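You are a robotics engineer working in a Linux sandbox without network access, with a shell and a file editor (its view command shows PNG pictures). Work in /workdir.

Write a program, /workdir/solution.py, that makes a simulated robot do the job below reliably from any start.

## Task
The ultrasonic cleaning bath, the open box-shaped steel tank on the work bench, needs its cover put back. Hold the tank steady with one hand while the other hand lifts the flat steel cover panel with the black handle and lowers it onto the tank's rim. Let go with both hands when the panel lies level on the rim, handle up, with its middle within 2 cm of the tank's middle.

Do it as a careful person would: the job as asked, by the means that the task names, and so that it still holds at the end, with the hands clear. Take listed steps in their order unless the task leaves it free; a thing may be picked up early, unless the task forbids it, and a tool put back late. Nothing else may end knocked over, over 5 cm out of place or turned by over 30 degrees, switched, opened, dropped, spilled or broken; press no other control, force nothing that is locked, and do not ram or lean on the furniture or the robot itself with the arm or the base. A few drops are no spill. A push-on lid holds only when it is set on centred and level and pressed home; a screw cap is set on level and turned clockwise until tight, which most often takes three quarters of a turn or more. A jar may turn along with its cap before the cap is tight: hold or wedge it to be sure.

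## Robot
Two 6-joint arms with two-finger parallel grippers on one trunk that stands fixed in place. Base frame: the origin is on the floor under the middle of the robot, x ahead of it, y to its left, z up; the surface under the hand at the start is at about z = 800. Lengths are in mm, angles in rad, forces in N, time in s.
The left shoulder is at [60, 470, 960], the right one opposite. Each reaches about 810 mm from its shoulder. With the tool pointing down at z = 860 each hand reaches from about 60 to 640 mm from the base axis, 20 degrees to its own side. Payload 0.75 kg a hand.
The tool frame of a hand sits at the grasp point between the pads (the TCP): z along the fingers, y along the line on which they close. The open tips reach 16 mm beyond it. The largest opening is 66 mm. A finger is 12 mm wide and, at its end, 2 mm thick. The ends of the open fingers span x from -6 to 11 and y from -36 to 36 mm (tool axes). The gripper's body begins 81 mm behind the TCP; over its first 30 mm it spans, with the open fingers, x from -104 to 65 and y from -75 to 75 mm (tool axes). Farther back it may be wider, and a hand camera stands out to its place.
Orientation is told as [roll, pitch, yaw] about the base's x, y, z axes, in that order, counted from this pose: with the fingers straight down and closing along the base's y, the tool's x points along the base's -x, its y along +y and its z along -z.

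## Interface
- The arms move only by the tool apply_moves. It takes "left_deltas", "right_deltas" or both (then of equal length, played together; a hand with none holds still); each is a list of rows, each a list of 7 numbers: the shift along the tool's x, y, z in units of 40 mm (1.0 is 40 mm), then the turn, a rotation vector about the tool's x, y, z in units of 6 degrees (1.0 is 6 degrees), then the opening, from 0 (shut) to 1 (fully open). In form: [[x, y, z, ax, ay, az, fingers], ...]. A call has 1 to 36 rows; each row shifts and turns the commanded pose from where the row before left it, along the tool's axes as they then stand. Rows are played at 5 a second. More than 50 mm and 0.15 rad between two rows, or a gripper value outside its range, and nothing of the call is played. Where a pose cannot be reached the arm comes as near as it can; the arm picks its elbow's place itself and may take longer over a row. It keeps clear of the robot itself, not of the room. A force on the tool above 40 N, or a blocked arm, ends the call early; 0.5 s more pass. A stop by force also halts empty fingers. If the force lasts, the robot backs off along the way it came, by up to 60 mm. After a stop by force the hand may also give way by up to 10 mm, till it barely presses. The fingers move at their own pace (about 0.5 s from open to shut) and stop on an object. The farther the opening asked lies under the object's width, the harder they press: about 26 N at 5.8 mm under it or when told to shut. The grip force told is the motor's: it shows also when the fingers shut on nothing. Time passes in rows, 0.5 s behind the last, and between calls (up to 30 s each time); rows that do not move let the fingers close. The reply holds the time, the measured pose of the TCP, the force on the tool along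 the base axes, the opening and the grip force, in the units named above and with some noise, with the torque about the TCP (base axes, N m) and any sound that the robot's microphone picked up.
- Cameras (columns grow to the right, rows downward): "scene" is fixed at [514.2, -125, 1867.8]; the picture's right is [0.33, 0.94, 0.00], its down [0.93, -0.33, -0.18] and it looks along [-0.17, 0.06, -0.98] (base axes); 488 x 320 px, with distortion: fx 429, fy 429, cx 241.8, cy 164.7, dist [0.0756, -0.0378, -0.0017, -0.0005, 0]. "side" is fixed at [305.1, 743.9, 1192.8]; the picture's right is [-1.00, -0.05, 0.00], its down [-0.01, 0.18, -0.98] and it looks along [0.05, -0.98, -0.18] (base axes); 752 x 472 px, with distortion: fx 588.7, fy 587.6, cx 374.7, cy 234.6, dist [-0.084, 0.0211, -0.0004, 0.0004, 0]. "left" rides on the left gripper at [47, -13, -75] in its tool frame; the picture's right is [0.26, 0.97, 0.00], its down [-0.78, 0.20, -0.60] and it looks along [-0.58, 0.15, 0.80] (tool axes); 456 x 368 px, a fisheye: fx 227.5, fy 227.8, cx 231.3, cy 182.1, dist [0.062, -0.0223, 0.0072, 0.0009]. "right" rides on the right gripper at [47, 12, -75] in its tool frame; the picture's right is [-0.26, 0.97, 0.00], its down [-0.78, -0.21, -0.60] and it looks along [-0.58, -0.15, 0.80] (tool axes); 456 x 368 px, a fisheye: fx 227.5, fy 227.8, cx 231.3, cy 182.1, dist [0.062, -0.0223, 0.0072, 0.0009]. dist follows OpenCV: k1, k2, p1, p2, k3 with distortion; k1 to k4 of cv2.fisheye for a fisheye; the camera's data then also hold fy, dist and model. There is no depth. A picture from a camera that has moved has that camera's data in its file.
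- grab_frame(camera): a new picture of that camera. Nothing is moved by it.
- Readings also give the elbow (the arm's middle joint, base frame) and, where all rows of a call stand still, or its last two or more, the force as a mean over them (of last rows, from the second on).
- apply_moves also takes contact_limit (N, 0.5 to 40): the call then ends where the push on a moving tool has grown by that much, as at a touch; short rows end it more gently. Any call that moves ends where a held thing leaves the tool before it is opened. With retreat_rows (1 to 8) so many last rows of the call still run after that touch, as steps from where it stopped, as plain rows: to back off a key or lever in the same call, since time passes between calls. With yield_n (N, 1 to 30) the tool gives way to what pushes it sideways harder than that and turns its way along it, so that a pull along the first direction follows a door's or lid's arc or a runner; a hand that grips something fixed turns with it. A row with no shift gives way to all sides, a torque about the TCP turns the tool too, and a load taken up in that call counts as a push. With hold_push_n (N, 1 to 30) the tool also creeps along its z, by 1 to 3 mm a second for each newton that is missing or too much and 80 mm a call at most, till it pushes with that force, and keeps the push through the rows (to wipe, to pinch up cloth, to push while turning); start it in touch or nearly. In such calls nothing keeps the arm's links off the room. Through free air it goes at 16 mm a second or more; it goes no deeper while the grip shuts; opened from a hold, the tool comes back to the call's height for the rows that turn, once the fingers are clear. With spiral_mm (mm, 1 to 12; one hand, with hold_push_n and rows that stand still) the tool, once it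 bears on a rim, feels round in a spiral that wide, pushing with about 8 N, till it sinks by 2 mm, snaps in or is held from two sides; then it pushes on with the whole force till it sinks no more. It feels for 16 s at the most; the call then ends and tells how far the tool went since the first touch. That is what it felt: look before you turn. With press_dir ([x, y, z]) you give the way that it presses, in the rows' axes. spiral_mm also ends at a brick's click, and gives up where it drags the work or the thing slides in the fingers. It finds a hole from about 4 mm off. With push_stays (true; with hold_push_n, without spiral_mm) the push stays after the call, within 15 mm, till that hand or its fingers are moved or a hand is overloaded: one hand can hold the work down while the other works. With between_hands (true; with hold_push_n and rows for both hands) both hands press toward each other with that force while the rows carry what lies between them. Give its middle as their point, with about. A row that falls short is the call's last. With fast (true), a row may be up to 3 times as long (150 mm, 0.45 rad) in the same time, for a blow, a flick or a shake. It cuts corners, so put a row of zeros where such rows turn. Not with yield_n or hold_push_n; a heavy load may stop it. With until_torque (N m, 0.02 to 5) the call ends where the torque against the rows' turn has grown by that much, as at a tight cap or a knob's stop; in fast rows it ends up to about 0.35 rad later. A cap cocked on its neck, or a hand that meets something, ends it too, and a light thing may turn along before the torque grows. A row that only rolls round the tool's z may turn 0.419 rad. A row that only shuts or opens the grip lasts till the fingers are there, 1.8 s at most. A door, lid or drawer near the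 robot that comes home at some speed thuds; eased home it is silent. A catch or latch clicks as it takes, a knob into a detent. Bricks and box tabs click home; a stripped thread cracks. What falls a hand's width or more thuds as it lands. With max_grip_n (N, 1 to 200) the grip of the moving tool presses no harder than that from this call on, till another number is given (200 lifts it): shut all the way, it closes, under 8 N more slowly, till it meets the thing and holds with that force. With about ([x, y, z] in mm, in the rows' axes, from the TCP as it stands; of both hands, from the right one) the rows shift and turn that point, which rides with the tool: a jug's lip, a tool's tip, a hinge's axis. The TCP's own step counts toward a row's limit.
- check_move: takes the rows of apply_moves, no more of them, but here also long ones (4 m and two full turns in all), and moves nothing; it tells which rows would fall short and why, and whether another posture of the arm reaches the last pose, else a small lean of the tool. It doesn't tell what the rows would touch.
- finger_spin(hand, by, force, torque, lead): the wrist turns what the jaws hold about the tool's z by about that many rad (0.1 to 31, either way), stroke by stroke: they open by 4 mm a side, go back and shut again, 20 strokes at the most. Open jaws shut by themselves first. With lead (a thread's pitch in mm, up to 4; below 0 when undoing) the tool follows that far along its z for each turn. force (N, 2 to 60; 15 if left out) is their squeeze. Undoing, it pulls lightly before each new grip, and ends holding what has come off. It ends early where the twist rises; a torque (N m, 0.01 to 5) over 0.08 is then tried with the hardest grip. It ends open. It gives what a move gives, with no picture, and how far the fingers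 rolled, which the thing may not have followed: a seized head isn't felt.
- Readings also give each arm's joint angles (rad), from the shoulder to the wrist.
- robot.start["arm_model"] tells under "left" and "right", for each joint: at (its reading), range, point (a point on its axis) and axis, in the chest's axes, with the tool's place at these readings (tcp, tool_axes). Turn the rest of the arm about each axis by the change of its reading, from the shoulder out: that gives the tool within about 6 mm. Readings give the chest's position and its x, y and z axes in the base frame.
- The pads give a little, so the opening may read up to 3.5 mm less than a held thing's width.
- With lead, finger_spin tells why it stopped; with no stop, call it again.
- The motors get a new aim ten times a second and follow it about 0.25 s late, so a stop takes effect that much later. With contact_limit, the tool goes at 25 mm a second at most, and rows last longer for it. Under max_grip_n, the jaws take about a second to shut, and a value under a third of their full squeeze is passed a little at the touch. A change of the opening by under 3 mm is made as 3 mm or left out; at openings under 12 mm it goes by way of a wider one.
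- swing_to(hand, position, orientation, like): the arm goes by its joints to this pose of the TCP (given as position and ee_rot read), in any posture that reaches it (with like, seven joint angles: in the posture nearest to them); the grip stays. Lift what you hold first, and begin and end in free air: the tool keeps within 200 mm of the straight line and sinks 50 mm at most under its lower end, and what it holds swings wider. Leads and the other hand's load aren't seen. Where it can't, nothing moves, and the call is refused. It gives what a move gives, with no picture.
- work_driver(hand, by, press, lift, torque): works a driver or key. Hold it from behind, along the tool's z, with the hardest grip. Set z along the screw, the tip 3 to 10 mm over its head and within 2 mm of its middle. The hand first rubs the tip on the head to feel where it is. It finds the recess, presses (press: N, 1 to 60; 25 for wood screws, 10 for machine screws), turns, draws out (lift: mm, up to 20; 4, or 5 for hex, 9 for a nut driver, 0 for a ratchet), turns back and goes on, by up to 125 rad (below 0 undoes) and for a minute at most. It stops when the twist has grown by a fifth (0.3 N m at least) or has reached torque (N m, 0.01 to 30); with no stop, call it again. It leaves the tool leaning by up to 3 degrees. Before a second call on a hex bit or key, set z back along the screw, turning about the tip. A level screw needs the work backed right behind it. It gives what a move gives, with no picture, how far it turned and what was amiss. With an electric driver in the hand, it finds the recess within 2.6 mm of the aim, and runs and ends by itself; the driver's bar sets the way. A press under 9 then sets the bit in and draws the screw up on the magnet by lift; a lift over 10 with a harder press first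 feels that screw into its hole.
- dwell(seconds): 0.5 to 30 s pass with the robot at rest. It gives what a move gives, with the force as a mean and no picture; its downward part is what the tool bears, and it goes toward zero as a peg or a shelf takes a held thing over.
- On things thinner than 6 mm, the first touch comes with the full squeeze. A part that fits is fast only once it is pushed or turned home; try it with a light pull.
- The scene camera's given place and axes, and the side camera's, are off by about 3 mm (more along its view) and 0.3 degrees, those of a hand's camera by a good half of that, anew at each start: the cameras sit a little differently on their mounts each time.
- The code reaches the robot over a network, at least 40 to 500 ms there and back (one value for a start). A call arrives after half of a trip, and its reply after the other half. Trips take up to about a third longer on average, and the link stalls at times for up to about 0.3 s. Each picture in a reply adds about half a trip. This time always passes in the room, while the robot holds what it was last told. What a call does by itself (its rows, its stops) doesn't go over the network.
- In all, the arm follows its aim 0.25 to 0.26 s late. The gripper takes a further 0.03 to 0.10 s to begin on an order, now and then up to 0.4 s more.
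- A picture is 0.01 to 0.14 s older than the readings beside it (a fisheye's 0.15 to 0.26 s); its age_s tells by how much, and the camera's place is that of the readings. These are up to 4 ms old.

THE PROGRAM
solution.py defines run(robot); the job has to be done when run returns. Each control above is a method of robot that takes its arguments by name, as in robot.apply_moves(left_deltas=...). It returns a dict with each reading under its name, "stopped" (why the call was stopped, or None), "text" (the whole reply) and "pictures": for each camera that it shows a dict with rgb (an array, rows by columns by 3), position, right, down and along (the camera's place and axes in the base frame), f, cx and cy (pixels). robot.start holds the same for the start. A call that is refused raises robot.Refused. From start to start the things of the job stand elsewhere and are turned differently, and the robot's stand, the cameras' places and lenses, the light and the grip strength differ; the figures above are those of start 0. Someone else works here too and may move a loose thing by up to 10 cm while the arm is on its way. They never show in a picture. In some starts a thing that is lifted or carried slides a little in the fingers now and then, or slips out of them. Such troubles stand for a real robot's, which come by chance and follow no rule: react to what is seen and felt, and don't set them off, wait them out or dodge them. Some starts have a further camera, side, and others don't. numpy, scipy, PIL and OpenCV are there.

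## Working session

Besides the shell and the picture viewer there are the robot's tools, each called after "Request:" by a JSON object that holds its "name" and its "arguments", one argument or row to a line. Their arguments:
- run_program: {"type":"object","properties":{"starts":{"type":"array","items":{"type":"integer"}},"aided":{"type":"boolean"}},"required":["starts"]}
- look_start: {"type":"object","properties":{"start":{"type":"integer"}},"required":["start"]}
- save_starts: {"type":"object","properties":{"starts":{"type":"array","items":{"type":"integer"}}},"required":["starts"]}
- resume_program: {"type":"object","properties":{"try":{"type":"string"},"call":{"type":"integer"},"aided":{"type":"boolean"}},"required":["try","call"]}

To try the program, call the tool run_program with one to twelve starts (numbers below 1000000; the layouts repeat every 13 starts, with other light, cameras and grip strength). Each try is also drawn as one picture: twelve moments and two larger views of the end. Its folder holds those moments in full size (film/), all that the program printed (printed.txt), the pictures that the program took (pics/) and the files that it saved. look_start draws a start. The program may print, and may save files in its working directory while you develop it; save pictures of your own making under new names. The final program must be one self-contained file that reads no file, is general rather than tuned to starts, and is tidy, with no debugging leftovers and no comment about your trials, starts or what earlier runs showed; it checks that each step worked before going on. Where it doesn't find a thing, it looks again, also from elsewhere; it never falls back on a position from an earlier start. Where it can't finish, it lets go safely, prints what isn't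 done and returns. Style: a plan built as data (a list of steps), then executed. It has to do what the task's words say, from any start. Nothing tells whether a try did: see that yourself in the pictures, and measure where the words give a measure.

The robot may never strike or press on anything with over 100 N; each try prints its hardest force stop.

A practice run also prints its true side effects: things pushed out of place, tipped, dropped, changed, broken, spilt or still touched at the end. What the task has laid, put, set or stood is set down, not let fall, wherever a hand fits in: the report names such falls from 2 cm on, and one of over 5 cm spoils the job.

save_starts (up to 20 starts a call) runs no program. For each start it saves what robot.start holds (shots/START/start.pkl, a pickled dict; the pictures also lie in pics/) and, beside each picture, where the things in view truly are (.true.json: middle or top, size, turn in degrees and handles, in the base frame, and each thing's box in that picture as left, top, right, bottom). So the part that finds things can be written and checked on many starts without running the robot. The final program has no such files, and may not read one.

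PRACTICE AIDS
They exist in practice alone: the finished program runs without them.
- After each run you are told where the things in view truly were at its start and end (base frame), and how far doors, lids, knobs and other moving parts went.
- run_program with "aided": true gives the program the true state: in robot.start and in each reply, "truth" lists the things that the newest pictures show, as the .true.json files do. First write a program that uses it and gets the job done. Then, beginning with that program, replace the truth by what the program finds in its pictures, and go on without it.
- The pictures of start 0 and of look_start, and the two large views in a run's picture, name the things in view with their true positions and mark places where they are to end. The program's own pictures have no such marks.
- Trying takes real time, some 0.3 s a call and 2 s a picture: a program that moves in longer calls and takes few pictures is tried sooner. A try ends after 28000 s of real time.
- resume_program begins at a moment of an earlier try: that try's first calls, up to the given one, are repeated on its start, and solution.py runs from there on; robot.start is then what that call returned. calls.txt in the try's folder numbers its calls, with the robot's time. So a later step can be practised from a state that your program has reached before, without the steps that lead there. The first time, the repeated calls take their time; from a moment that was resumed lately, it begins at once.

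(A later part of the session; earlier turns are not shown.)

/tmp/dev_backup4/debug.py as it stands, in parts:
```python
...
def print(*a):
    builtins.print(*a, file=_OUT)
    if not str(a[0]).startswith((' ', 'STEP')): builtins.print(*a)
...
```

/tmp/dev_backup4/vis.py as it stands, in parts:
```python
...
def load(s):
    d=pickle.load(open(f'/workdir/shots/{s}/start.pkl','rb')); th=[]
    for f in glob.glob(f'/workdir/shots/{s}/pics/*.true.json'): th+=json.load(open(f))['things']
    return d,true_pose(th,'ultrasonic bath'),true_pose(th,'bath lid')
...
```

View /workdir/runs/021_start106/film.png

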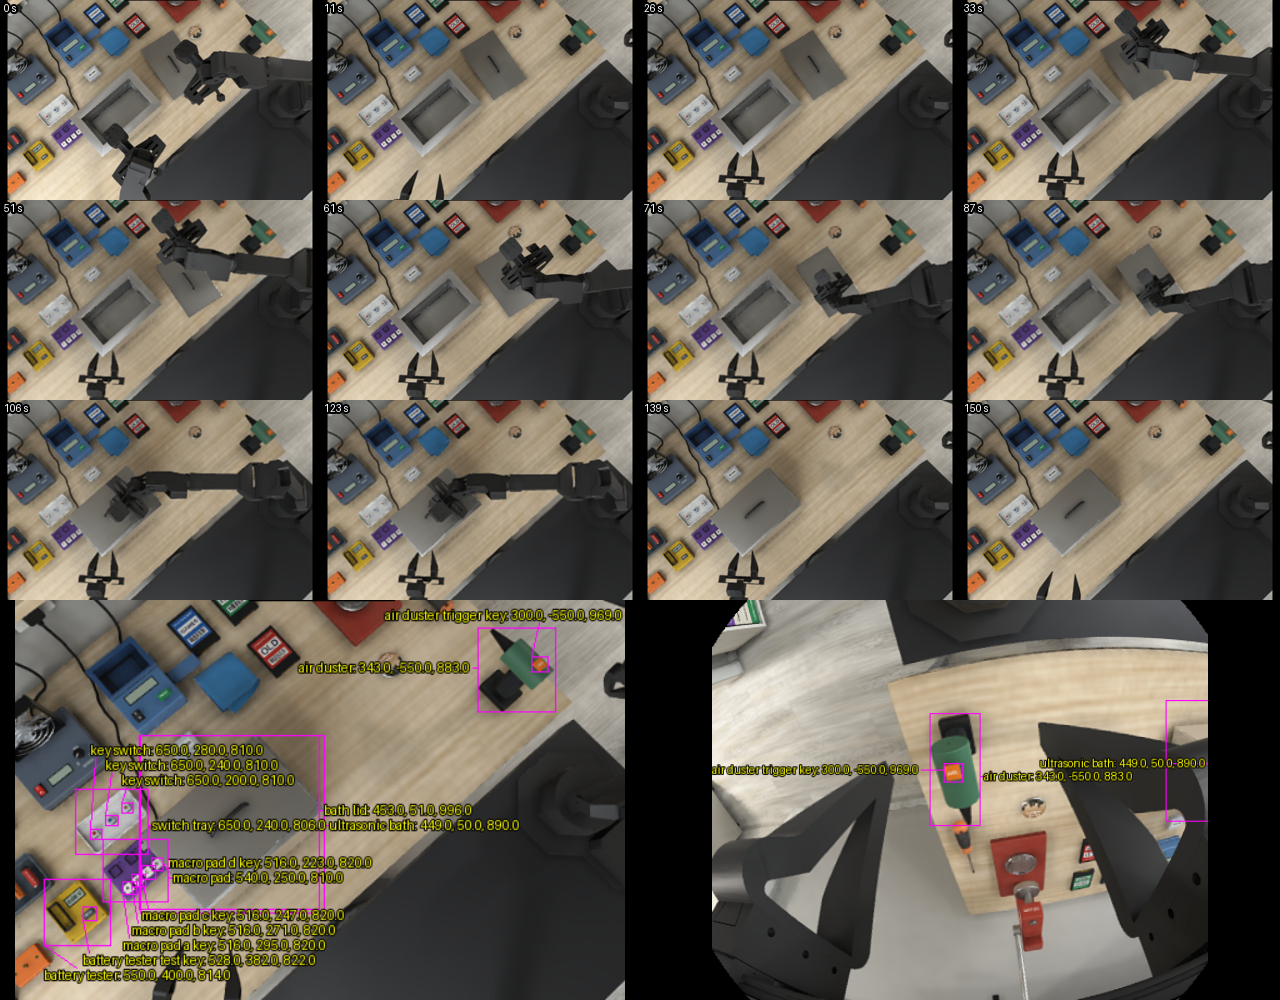

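Request:
{"name": "run_program", "arguments": {
  "starts": [107,108,109,110,111,112],
  "aided": false
}}

```text
start 107: the program ran to its end; ended at 253 s after 171 calls; force stops 0; side effects: none; picture: runs/022_start107/film.png
truly, at the start (base frame, mm): ultrasonic bath middle [448.0, 150.0, 890.0], turned 90.0 degrees; bath lid middle [397.0, -91.0, 816.0], turned -3.0 degrees; ultrasonic bath timer knob middle [544.0, 184.0, 832.0], turned to 0.0 degrees (shut 0.0, open 270.0); macro pad power switch middle [519.0, 298.0, 818.0], turned to -0.0 degrees (shut 0.0, open 24.0); macro pad d key middle [516.0, 323.0, 820.0], slid to -0.0 (shut 0.0, open 4.0); macro pad c key middle [516.0, 347.0, 820.0], slid to -0.0 (shut 0.0, open 4.0); macro pad b key middle [516.0, 371.0, 820.0], slid to -0.0 (shut 0.0, open 4.0); air duster trigger key middle [300.0, -450.0, 969.0], slid to -0.0 (shut 0.0, open 2.0); macro pad middle [540.0, 350.0, 810.0], turned -90.0 degrees; macro pad a key middle [516.0, 395.0, 820.0], slid to -0.0 (shut 0.0, open 4.0); air duster middle [342.0, -450.0, 883.0], turned 90.0 degrees
truly, at the end (base frame, mm): ultrasonic bath middle [449.0, 149.0, 890.0], turned 90.0 degrees; bath lid middle [452.0, 150.0, 996.0], turned 89.0 degrees; air duster trigger key middle [300.0, -450.0, 969.0], slid to -0.0 (shut 0.0, open 2.0); air duster middle [342.0, -450.0, 883.0], turned 90.0 degrees; macro pad c key middle [516.0, 347.0, 820.0], slid to -0.0 (shut 0.0, open 4.0); macro pad d key middle [516.0, 323.0, 820.0], slid to -0.0 (shut 0.0, open 4.0); macro pad b key middle [516.0, 371.0, 820.0], slid to -0.0 (shut 0.0, open 4.0); macro pad a key middle [516.0, 395.0, 820.0], slid to -0.0 (shut 0.0, open 4.0);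 macro pad power switch middle [519.0, 298.0, 818.0], turned to -0.0 degrees (shut 0.0, open 24.0); macro pad middle [540.0, 350.0, 810.0], turned -90.0 degrees; battery tester test key middle [528.0, 482.0, 822.0], slid to -0.0 (shut 0.0, open 2.0); ultrasonic bath timer knob middle [546.0, 183.0, 832.0], turned to 0.0 degrees (shut 0.0, open 270.0); battery tester middle [550.0, 500.0, 814.0], turned -90.0 degrees; key switch middle [650.0, 340.0, 810.0], turned -90.0 degrees; key switch middle [650.0, 300.0, 810.0], turned -90.0 degrees; key switch middle [650.0, 380.0, 810.0], turned -90.0 degrees
truly, parts that move: ultrasonic bath timer knob turns from 0 (shut) to 270 (open) degrees: 0 at the start, 0 to 0 on the way, 0 at the end; macro pad power switch turns from 0 (shut) to 24 (open) degrees: -0 at the start, -0 to -0 on the way, -0 at the end; macro pad d key slides from 0 (shut) to 4 (open) mm: -0 at the start, -0 to -0 on the way, -0 at the end; macro pad c key slides from 0 (shut) to 4 (open) mm: -0 at the start, -0 to -0 on the way, -0 at the end; macro pad b key slides from 0 (shut) to 4 (open) mm: -0 at the start, -0 to -0 on the way, -0 at the end; air duster trigger key slides from 0 (shut) to 2 (open) mm: -0 at the start, -0 to -0 on the way, -0 at the end; macro pad a key slides from 0 (shut) to 4 (open) mm: -0 at the start, -0 to -0 on the way, -0 at the end; battery tester test key slides from 0 (shut) to 2 (open) mm: -0 at the start, -0 to -0 on the way, -0 at the end
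Could not confirm that the cover is seated: it lies askew, 65 mm off the tank's middle.
Could not lift the cover: the right arm stopped (stopped in row 3 (right hand): the held thing left the tool; the commanded pose is now the measured one).
Done: the cover lies on the rim, 4 mm from the tank's middle.

start 108: the program ran to its end; ended at 124 s after 89 calls; force stops 0; side effects: none; picture: runs/022_start108/film.png
truly, at the start (base frame, mm): ultrasonic bath middle [448.0, 100.0, 890.0], turned 90.0 degrees; bath lid middle [394.0, -206.0, 816.0], turned -8.0 degrees; ultrasonic bath timer knob middle [544.0, 134.0, 832.0], turned to 0.0 degrees (shut 0.0, open 270.0); air duster trigger key middle [300.0, -500.0, 969.0], slid to -0.0 (shut 0.0, open 2.0); macro pad c key middle [516.0, 297.0, 820.0], slid to -0.0 (shut 0.0, open 4.0); macro pad b key middle [516.0, 321.0, 820.0], slid to -0.0 (shut 0.0, open 4.0); air duster middle [343.0, -500.0, 883.0], turned 90.0 degrees; macro pad a key middle [516.0, 345.0, 820.0], slid to -0.0 (shut 0.0, open 4.0); macro pad middle [540.0, 300.0, 810.0], turned -90.0 degrees
truly, at the end (base frame, mm): ultrasonic bath middle [449.0, 100.0, 890.0], turned 90.0 degrees; bath lid middle [450.0, 100.0, 996.0], turned 90.0 degrees; air duster trigger key middle [300.0, -500.0, 969.0], slid to -0.0 (shut 0.0, open 2.0); air duster middle [343.0, -500.0, 883.0], turned 90.0 degrees; macro pad c key middle [516.0, 297.0, 820.0], slid to -0.0 (shut 0.0, open 4.0); macro pad d key middle [516.0, 273.0, 820.0], slid to -0.0 (shut 0.0, open 4.0); macro pad b key middle [516.0, 321.0, 820.0], slid to -0.0 (shut 0.0, open 4.0); macro pad a key middle [516.0, 345.0, 820.0], slid to -0.0 (shut 0.0, open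 4.0); macro pad power switch middle [519.0, 248.0, 818.0], turned to -0.0 degrees (shut 0.0, open 24.0); macro pad middle [540.0, 300.0, 810.0], turned -90.0 degrees; battery tester test key middle [528.0, 432.0, 822.0], slid to -0.0 (shut 0.0, open 2.0); ultrasonic bath timer knob middle [545.0, 133.0, 832.0], turned to 0.0 degrees (shut 0.0, open 270.0); battery tester middle [550.0, 450.0, 814.0], turned -90.0 degrees; key switch middle [650.0, 290.0, 810.0], turned -90.0 degrees; key switch middle [650.0, 250.0, 810.0], turned -90.0 degrees; key switch middle [650.0, 330.0, 810.0], turned -90.0 degrees
truly, parts that move: ultrasonic bath timer knob turns from 0 (shut) to 270 (open) degrees: 0 at the start, 0 to 0 on the way, 0 at the end; air duster trigger key slides from 0 (shut) to 2 (open) mm: -0 at the start, -0 to -0 on the way, -0 at the end; macro pad c key slides from 0 (shut) to 4 (open) mm: -0 at the start, -0 to -0 on the way, -0 at the end; macro pad b key slides from 0 (shut) to 4 (open) mm: -0 at the start, -0 to -0 on the way, -0 at the end; macro pad a key slides from 0 (shut) to 4 (open) mm: -0 at the start, -0 to -0 on the way, -0 at the end; battery tester test key slides from 0 (shut) to 2 (open) mm: -0 at the start, -0 to -0 on the way, -0 at the end; macro pad d key slides from 0 (shut) to 4 (open) mm: -0 at the start, -0 to -0 on the way, -0 at the end; macro pad power switch turns from 0 (shut) to 24 (open) degrees: -0 at the start, -0 to -0 on the way, -0 at the end
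Done: the cover lies on the rim, 3 mm from the tank's middle.

start 109: the program ran to its end; ended at 143 s after 79 calls; force stops 0; side effects: none; picture: runs/022_start109/film.png
truly, at the start (base frame, mm): ultrasonic bath middle [448.0, 50.0, 890.0], turned 90.0 degrees; bath lid middle [332.0, -221.0, 816.0], turned -5.0 degrees; ultrasonic bath timer knob middle [544.0, 84.0, 832.0], turned to 0.0 degrees (shut 0.0, open 270.0); macro pad b key middle [516.0, 271.0, 820.0], slid to -0.0 (shut 0.0, open 4.0); macro pad a key middle [516.0, 295.0, 820.0], slid to -0.0 (shut 0.0, open 4.0); macro pad middle [540.0, 250.0, 810.0], turned -90.0 degrees
truly, at the end (base frame, mm): ultrasonic bath middle [448.0, 50.0, 890.0], turned 90.0 degrees; bath lid middle [450.0, 45.0, 996.0], turned 90.0 degrees; air duster trigger key middle [300.0, -550.0, 969.0], slid to -0.0 (shut 0.0, open 2.0); air duster middle [342.0, -550.0, 883.0], turned 90.0 degrees; macro pad c key middle [516.0, 247.0, 820.0], slid to -0.0 (shut 0.0, open 4.0); macro pad d key middle [516.0, 223.0, 820.0], slid to -0.0 (shut 0.0, open 4.0); macro pad b key middle [516.0, 271.0, 820.0], slid to -0.0 (shut 0.0, open 4.0); macro pad a key middle [516.0, 295.0, 820.0], slid to -0.0 (shut 0.0, open 4.0); macro pad power switch middle [519.0, 198.0, 818.0], turned to -0.0 degrees (shut 0.0, open 24.0); macro pad middle [540.0, 250.0, 810.0], turned -90.0 degrees; battery tester test key middle [528.0, 382.0, 822.0], slid to -0.0 (shut 0.0, open 2.0); ultrasonic bath timer knob middle [545.0, 83.0, 832.0], turned to 0.0 degrees (shut 0.0, open 270.0); battery tester middle [550.0, 400.0, 814.0], turned -90.0 degrees; key switch middle [650.0, 240.0, 810.0], turned -90.0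 degrees; key switch middle [650.0, 200.0, 810.0], turned -90.0 degrees; key switch middle [650.0, 280.0, 810.0], turned -90.0 degrees
truly, parts that move: ultrasonic bath timer knob turns from 0 (shut) to 270 (open) degrees: 0 at the start, 0 to 0 on the way, 0 at the end; macro pad b key slides from 0 (shut) to 4 (open) mm: -0 at the start, -0 to -0 on the way, -0 at the end; macro pad a key slides from 0 (shut) to 4 (open) mm: -0 at the start, -0 to -0 on the way, -0 at the end; battery tester test key slides from 0 (shut) to 2 (open) mm: -0 at the start, -0 to -0 on the way, -0 at the end; air duster trigger key slides from 0 (shut) to 2 (open) mm: -0 at the start, -0 to -0 on the way, -0 at the end; macro pad c key slides from 0 (shut) to 4 (open) mm: -0 at the start, -0 to -0 on the way, -0 at the end; macro pad d key slides from 0 (shut) to 4 (open) mm: -0 at the start, -0 to -0 on the way, -0 at the end; macro pad power switch turns from 0 (shut) to 24 (open) degrees: -0 at the start, -0 to -0 on the way, -0 at the end
Done: the cover lies on the rim, 4 mm from the tank's middle.

start 110: the program ran to its end; ended at 277 s after 162 calls; force stops 0; side effects: none; picture: runs/022_start110/film.png
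truly, at the start (base frame, mm): ultrasonic bath middle [448.0, 100.0, 890.0], turned 90.0 degrees; bath lid middle [356.0, -264.0, 816.0], turned -89.0 degrees; ultrasonic bath timer knob middle [544.0, 134.0, 832.0], turned to 0.0 degrees (shut 0.0, open 270.0); air duster trigger key middle [300.0, -500.0, 969.0], slid to -0.0 (shut 0.0, open 2.0); macro pad b key middle [516.0, 321.0, 820.0], slid to -0.0 (shut 0.0, open 4.0); macro pad middle [540.0, 300.0, 810.0], turned -90.0 degrees; macro pad a key middle [516.0, 345.0, 820.0], slid to -0.0 (shut 0.0, open 4.0)
truly, at the end (base frame, mm): ultrasonic bath middle [450.0, 99.0, 890.0], turned 90.0 degrees; bath lid middle [452.0, 104.0, 996.0], turned -92.0 degrees; air duster trigger key middle [300.0, -500.0, 969.0], slid to -0.0 (shut 0.0, open 2.0); air duster middle [342.0, -500.0, 883.0], turned 90.0 degrees; macro pad d key middle [516.0, 273.0, 820.0], slid to -0.0 (shut 0.0, open 4.0); macro pad c key middle [516.0, 297.0, 820.0], slid to -0.0 (shut 0.0, open 4.0); macro pad b key middle [516.0, 321.0, 820.0], slid to -0.0 (shut 0.0, open 4.0); macro pad power switch middle [519.0, 248.0, 818.0], turned to -0.0 degrees (shut 0.0, open 24.0); macro pad a key middle [516.0, 345.0, 820.0], slid to -0.0 (shut 0.0, open 4.0); macro pad middle [540.0, 300.0, 810.0], turned -90.0 degrees; battery tester test key middle [528.0, 432.0, 822.0], slid to -0.0 (shut 0.0, open 2.0); ultrasonic bath timer knob middle [546.0, 132.0, 832.0], turned to 0.0 degrees (shut 0.0, open 270.0); battery tester middle [550.0, 450.0, 814.0], turned -90.0 degrees; key switch middle [650.0, 290.0, 810.0], turned -90.0 degrees; key switch middle [650.0, 250.0, 810.0], turned -90.0 degrees; key switch middle [650.0, 330.0, 810.0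], turned -90.0 degrees
truly, parts that move: ultrasonic bath timer knob turns from 0 (shut) to 270 (open) degrees: 0 at the start, 0 to 0 on the way, 0 at the end; air duster trigger key slides from 0 (shut) to 2 (open) mm: -0 at the start, -0 to -0 on the way, -0 at the end; macro pad b key slides from 0 (shut) to 4 (open) mm: -0 at the start, -0 to -0 on the way, -0 at the end; macro pad a key slides from 0 (shut) to 4 (open) mm: -0 at the start, -0 to -0 on the way, -0 at the end; battery tester test key slides from 0 (shut) to 2 (open) mm: -0 at the start, -0 to -0 on the way, -0 at the end; macro pad d key slides from 0 (shut) to 4 (open) mm: -0 at the start, -0 to -0 on the way, -0 at the end; macro pad c key slides from 0 (shut) to 4 (open) mm: -0 at the start, -0 to -0 on the way, -0 at the end; macro pad power switch turns from 0 (shut) to 24 (open) degrees: -0 at the start, -0 to -0 on the way, -0 at the end
Could not confirm that the cover is seated: it lies askew, 79 mm off the tank's middle.
Could not lift the cover: it slipped out of the fingers.
Done: the cover lies on the rim, 8 mm from the tank's middle.

start 111: the program ran to its end; ended at 204 s after 137 calls; force stops 0; side effects: none; picture: runs/022_start111/film.png
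truly, at the start (base frame, mm): ultrasonic bath middle [498.0, 100.0, 890.0], turned 90.0 degrees; bath lid middle [428.0, -167.0, 816.0], turned -11.0 degrees; keycap middle [350.0, 805.0, 825.0], turned 90.0 degrees; keycap middle [350.0, 835.0, 825.0], turned 90.0 degrees; keycap middle [350.0, 865.0, 825.0], turned 90.0 degrees; switch sampler middle [350.0, 850.0, 810.0], turned 90.0 degrees; keycap middle [350.0, 895.0, 825.0], turned 90.0 degrees; heat sink middle [350.0, 1000.0, 873.0], turned 90.0 degrees; air duster trigger key middle [350.0, -500.0, 969.0], slid to -0.0 (shut 0.0, open 2.0); wired circuit board middle [574.0, 690.0, 826.0], turned -90.0 degrees; board holder middle [580.0, 690.0, 813.0], turned -90.0 degrees; brass insert middle [580.0, 580.0, 820.0], slid to 0.0 (shut 0.0, open 6.0); air duster middle [392.0, -500.0, 883.0], turned 90.0 degrees; printed bracket middle [580.0, 580.0, 809.0], turned -90.0 degrees; soldering iron middle [600.0, 879.0, 849.0], turned -90.0 degrees; iron stand middle [600.0, 890.0, 824.0], turned -90.0 degrees
truly, at the end (base frame, mm): ultrasonic bath middle [499.0, 99.0, 890.0], turned 90.0 degrees; bath lid middle [496.0, 101.0, 996.0], turned 91.0 degrees; air duster trigger key middle [350.0, -500.0, 969.0], slid to -0.0 (shut 0.0, open 2.0); air duster middle [392.0, -500.0, 883.0], turned 90.0 degrees; macro pad d key middle [566.0, 273.0, 820.0], slid to -0.0 (shut 0.0, open 4.0); macro pad c key middle [566.0, 297.0, 820.0], slid to -0.0 (shut 0.0, open 4.0); macro pad b key middle [566.0, 321.0, 820.0], slid to -0.0 (shut 0.0, open 4.0); macro pad power switch middle [569.0, 248.0, 818.0], turned to -0.0 degrees (shut 0.0, open 24.0); macro pad a key middle [566.0, 345.0, 820.0], slid to -0.0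 (shut 0.0, open 4.0); macro pad middle [590.0, 300.0, 810.0], turned -90.0 degrees; battery tester test key middle [578.0, 432.0, 822.0], slid to -0.0 (shut 0.0, open 2.0); ultrasonic bath timer knob middle [595.0, 133.0, 832.0], turned to 0.0 degrees (shut 0.0, open 270.0); battery tester middle [600.0, 450.0, 814.0], turned -90.0 degrees; key switch middle [700.0, 290.0, 810.0], turned -90.0 degrees; key switch middle [700.0, 250.0, 810.0], turned -90.0 degrees; key switch middle [700.0, 330.0, 810.0], turned -90.0 degrees
truly, parts that move: air duster trigger key slides from 0 (shut) to 2 (open) mm: -0 at the start, -0 to -0 on the way, -0 at the end; brass insert slides from 0 (shut) to 6 (open) mm: 0 at the start, 0 to 0 on the way, 0 at the end; macro pad a key slides from 0 (shut) to 4 (open) mm: -0 at the start, -0 to -0 on the way, -0 at the end; macro pad b key slides from 0 (shut) to 4 (open) mm: -0 at the start, -0 to -0 on the way, -0 at the end; macro pad c key slides from 0 (shut) to 4 (open) mm: -0 at the start, -0 to -0 on the way, -0 at the end; battery tester test key slides from 0 (shut) to 2 (open) mm: -0 at the start, -0 to -0 on the way, -0 at the end; macro pad d key slides from 0 (shut) to 4 (open) mm: -0 at the start, -0 to -0 on the way, -0 at the end; ultrasonic bath timer knob turns from 0 (shut) to 270 (open) degrees: 0 at the start, 0 to 0 on the way, 0 at the end
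Could not confirm that the cover is seated: it lies askew, 77 mm off the tank's middle.
Done: the cover lies on the rim, 3 mm from the tank's middle.

start 112: the program ran to its end; ended at 155 s after 97 calls; force stops 0; side effects: none; picture: runs/022_start112/film.png
truly, at the start (base frame, mm): ultrasonic bath middle [448.0, 50.0, 890.0], turned 90.0 degrees; bath lid middle [389.0, -202.0, 816.0], turned -172.0 degrees; air duster trigger key middle [300.0, -550.0, 969.0], slid to -0.0 (shut 0.0, open 2.0); macro pad d key middle [516.0, 223.0, 820.0], slid to -0.0 (shut 0.0, open 4.0); macro pad c key middle [516.0, 247.0, 820.0], slid to -0.0 (shut 0.0, open 4.0); macro pad b key middle [516.0, 271.0, 820.0], slid to -0.0 (shut 0.0, open 4.0); macro pad a key middle [516.0, 295.0, 820.0], slid to -0.0 (shut 0.0, open 4.0); air duster middle [342.0, -550.0, 883.0], turned 90.0 degrees; macro pad middle [540.0, 250.0, 810.0], turned -90.0 degrees; badge blank middle [520.0, -420.0, 803.0], turned -90.0 degrees
truly, at the end (base frame, mm): ultrasonic bath middle [448.0, 49.0, 890.0], turned 90.0 degrees; bath lid middle [447.0, 54.0, 996.0], turned -88.0 degrees; air duster trigger key middle [300.0, -550.0, 969.0], slid to -0.0 (shut 0.0, open 2.0); air duster middle [342.0, -550.0, 883.0], turned 90.0 degrees; macro pad c key middle [516.0, 247.0, 820.0], slid to -0.0 (shut 0.0, open 4.0); macro pad d key middle [516.0, 223.0, 820.0], slid to -0.0 (shut 0.0, open 4.0); macro pad b key middle [516.0, 271.0, 820.0], slid to -0.0 (shut 0.0, open 4.0); macro pad a key middle [516.0, 295.0, 820.0], slid to -0.0 (shut 0.0, open 4.0); macro pad power switch middle [519.0, 198.0, 818.0], turned to -0.0 degrees (shut 0.0, open 24.0); macro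 pad middle [540.0, 250.0, 810.0], turned -90.0 degrees; battery tester test key middle [528.0, 382.0, 822.0], slid to -0.0 (shut 0.0, open 2.0); battery tester middle [550.0, 400.0, 814.0], turned -90.0 degrees; key switch middle [650.0, 240.0, 810.0], turned -90.0 degrees; key switch middle [650.0, 200.0, 810.0], turned -90.0 degrees; key switch middle [650.0, 280.0, 810.0], turned -90.0 degrees; switch tray middle [650.0, 240.0, 806.0], turned -90.0 degrees
truly, parts that move: air duster trigger key slides from 0 (shut) to 2 (open) mm: -0 at the start, -0 to -0 on the way, -0 at the end; macro pad d key slides from 0 (shut) to 4 (open) mm: -0 at the start, -0 to -0 on the way, -0 at the end; macro pad c key slides from 0 (shut) to 4 (open) mm: -0 at the start, -0 to -0 on the way, -0 at the end; macro pad b key slides from 0 (shut) to 4 (open) mm: -0 at the start, -0 to -0 on the way, -0 at the end; macro pad a key slides from 0 (shut) to 4 (open) mm: -0 at the start, -0 to -0 on the way, -0 at the end; battery tester test key slides from 0 (shut) to 2 (open) mm: -0 at the start, -0 to -0 on the way, -0 at the end; brass insert slides from 0 (shut) to 6 (open) mm: 0 at the start, 0 to 0 on the way, 0 at the end; macro pad power switch turns from 0 (shut) to 24 (open) degrees: -0 at the start, -0 to -0 on the way, -0 at the end
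Could not bring the fingers astride the handle: the hand's camera does not show it where it should be.
Done: the cover lies on the rim, 5 mm from the tank's middle.
```

View /workdir/runs/022_start110/film.png

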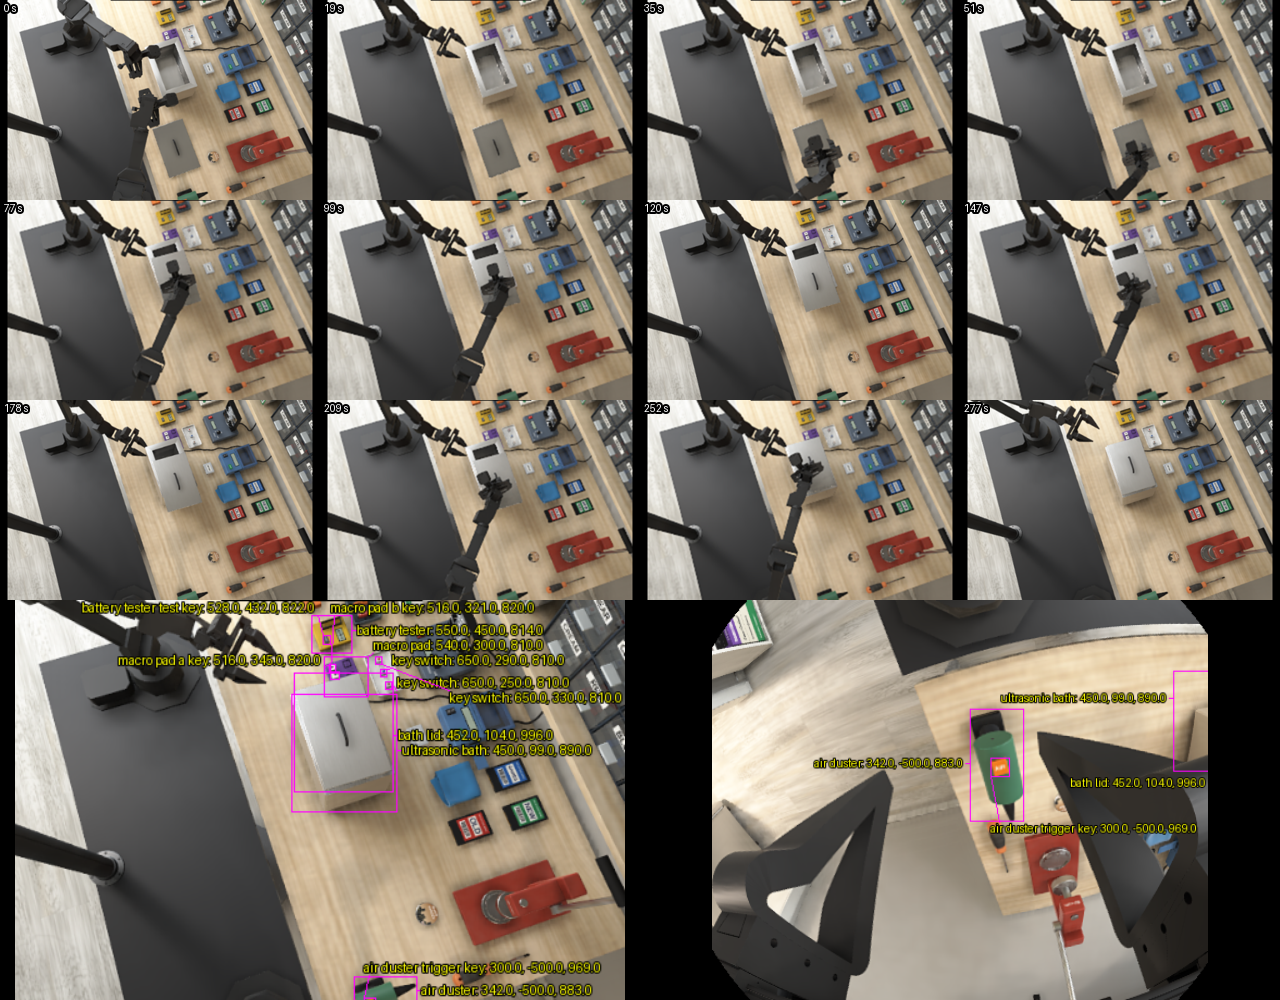

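```bash
cd /workdir && for s in 107 110; do python - $s <<'EOF'
import json,glob,sys
s=sys.argv[1]
print(s, [(f.split('/')[-1][:3], [round(x) for x in json.load(open(f))['position']]) for f in sorted(glob.glob(f'/workdir/runs/022_start{s}/pics/*right.json'))])
print([f.split('/')[-1][:3] for f in sorted(glob.glob(f'/workdir/runs/022_start{s}/pics/*scene.json'))])
EOF
done
```

```text
107 [('000', [236, -51, 1175]), ('024', [305, -90, 912]), ('028', [298, -61, 859]), ('032', [296, -63, 837]), ('046', [295, -66, 853]), ('049', [299, -90, 1069]), ('053', [416, -42, 1063]), ('056', [439, -15, 1024]), ('092', [424, -42, 1085]), ('095', [416, -19, 1039]), ('100', [423, -21, 1018]), ('134', [428, -42, 1086]), ('137', [419, -16, 1038]), ('145', [428, -19, 1017]), ('160', [434, -22, 1023]), ('163', [421, 45, 1026])]
['000', '004', '007', '017', '018', '021', '023', '086', '087', '089', '091', '129', '131', '133', '171', '194', '198']
110 [('000', [224, -90, 1177]), ('023', [328, -348, 940]), ('026', [338, -347, 887]), ('031', [338, -345, 863]), ('042', [339, -346, 882]), ('046', [345, -339, 1099]), ('048', [404, -86, 1101]), ('051', [422, -56, 1062]), ('088', [403, -96, 1098]), ('090', [409, -64, 1046]), ('098', [415, -63, 1024]), ('128', [406, -97, 1101]), ('132', [413, -62, 1047]), ('139', [420, -63, 1028]), ('156', [423, -64, 1040]), ('158', [418, 22, 1038])]
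['000', '004', '006', '016', '017', '020', '022', '082', '083', '085', '087', '123', '125', '127', '166', '185', '189']
```

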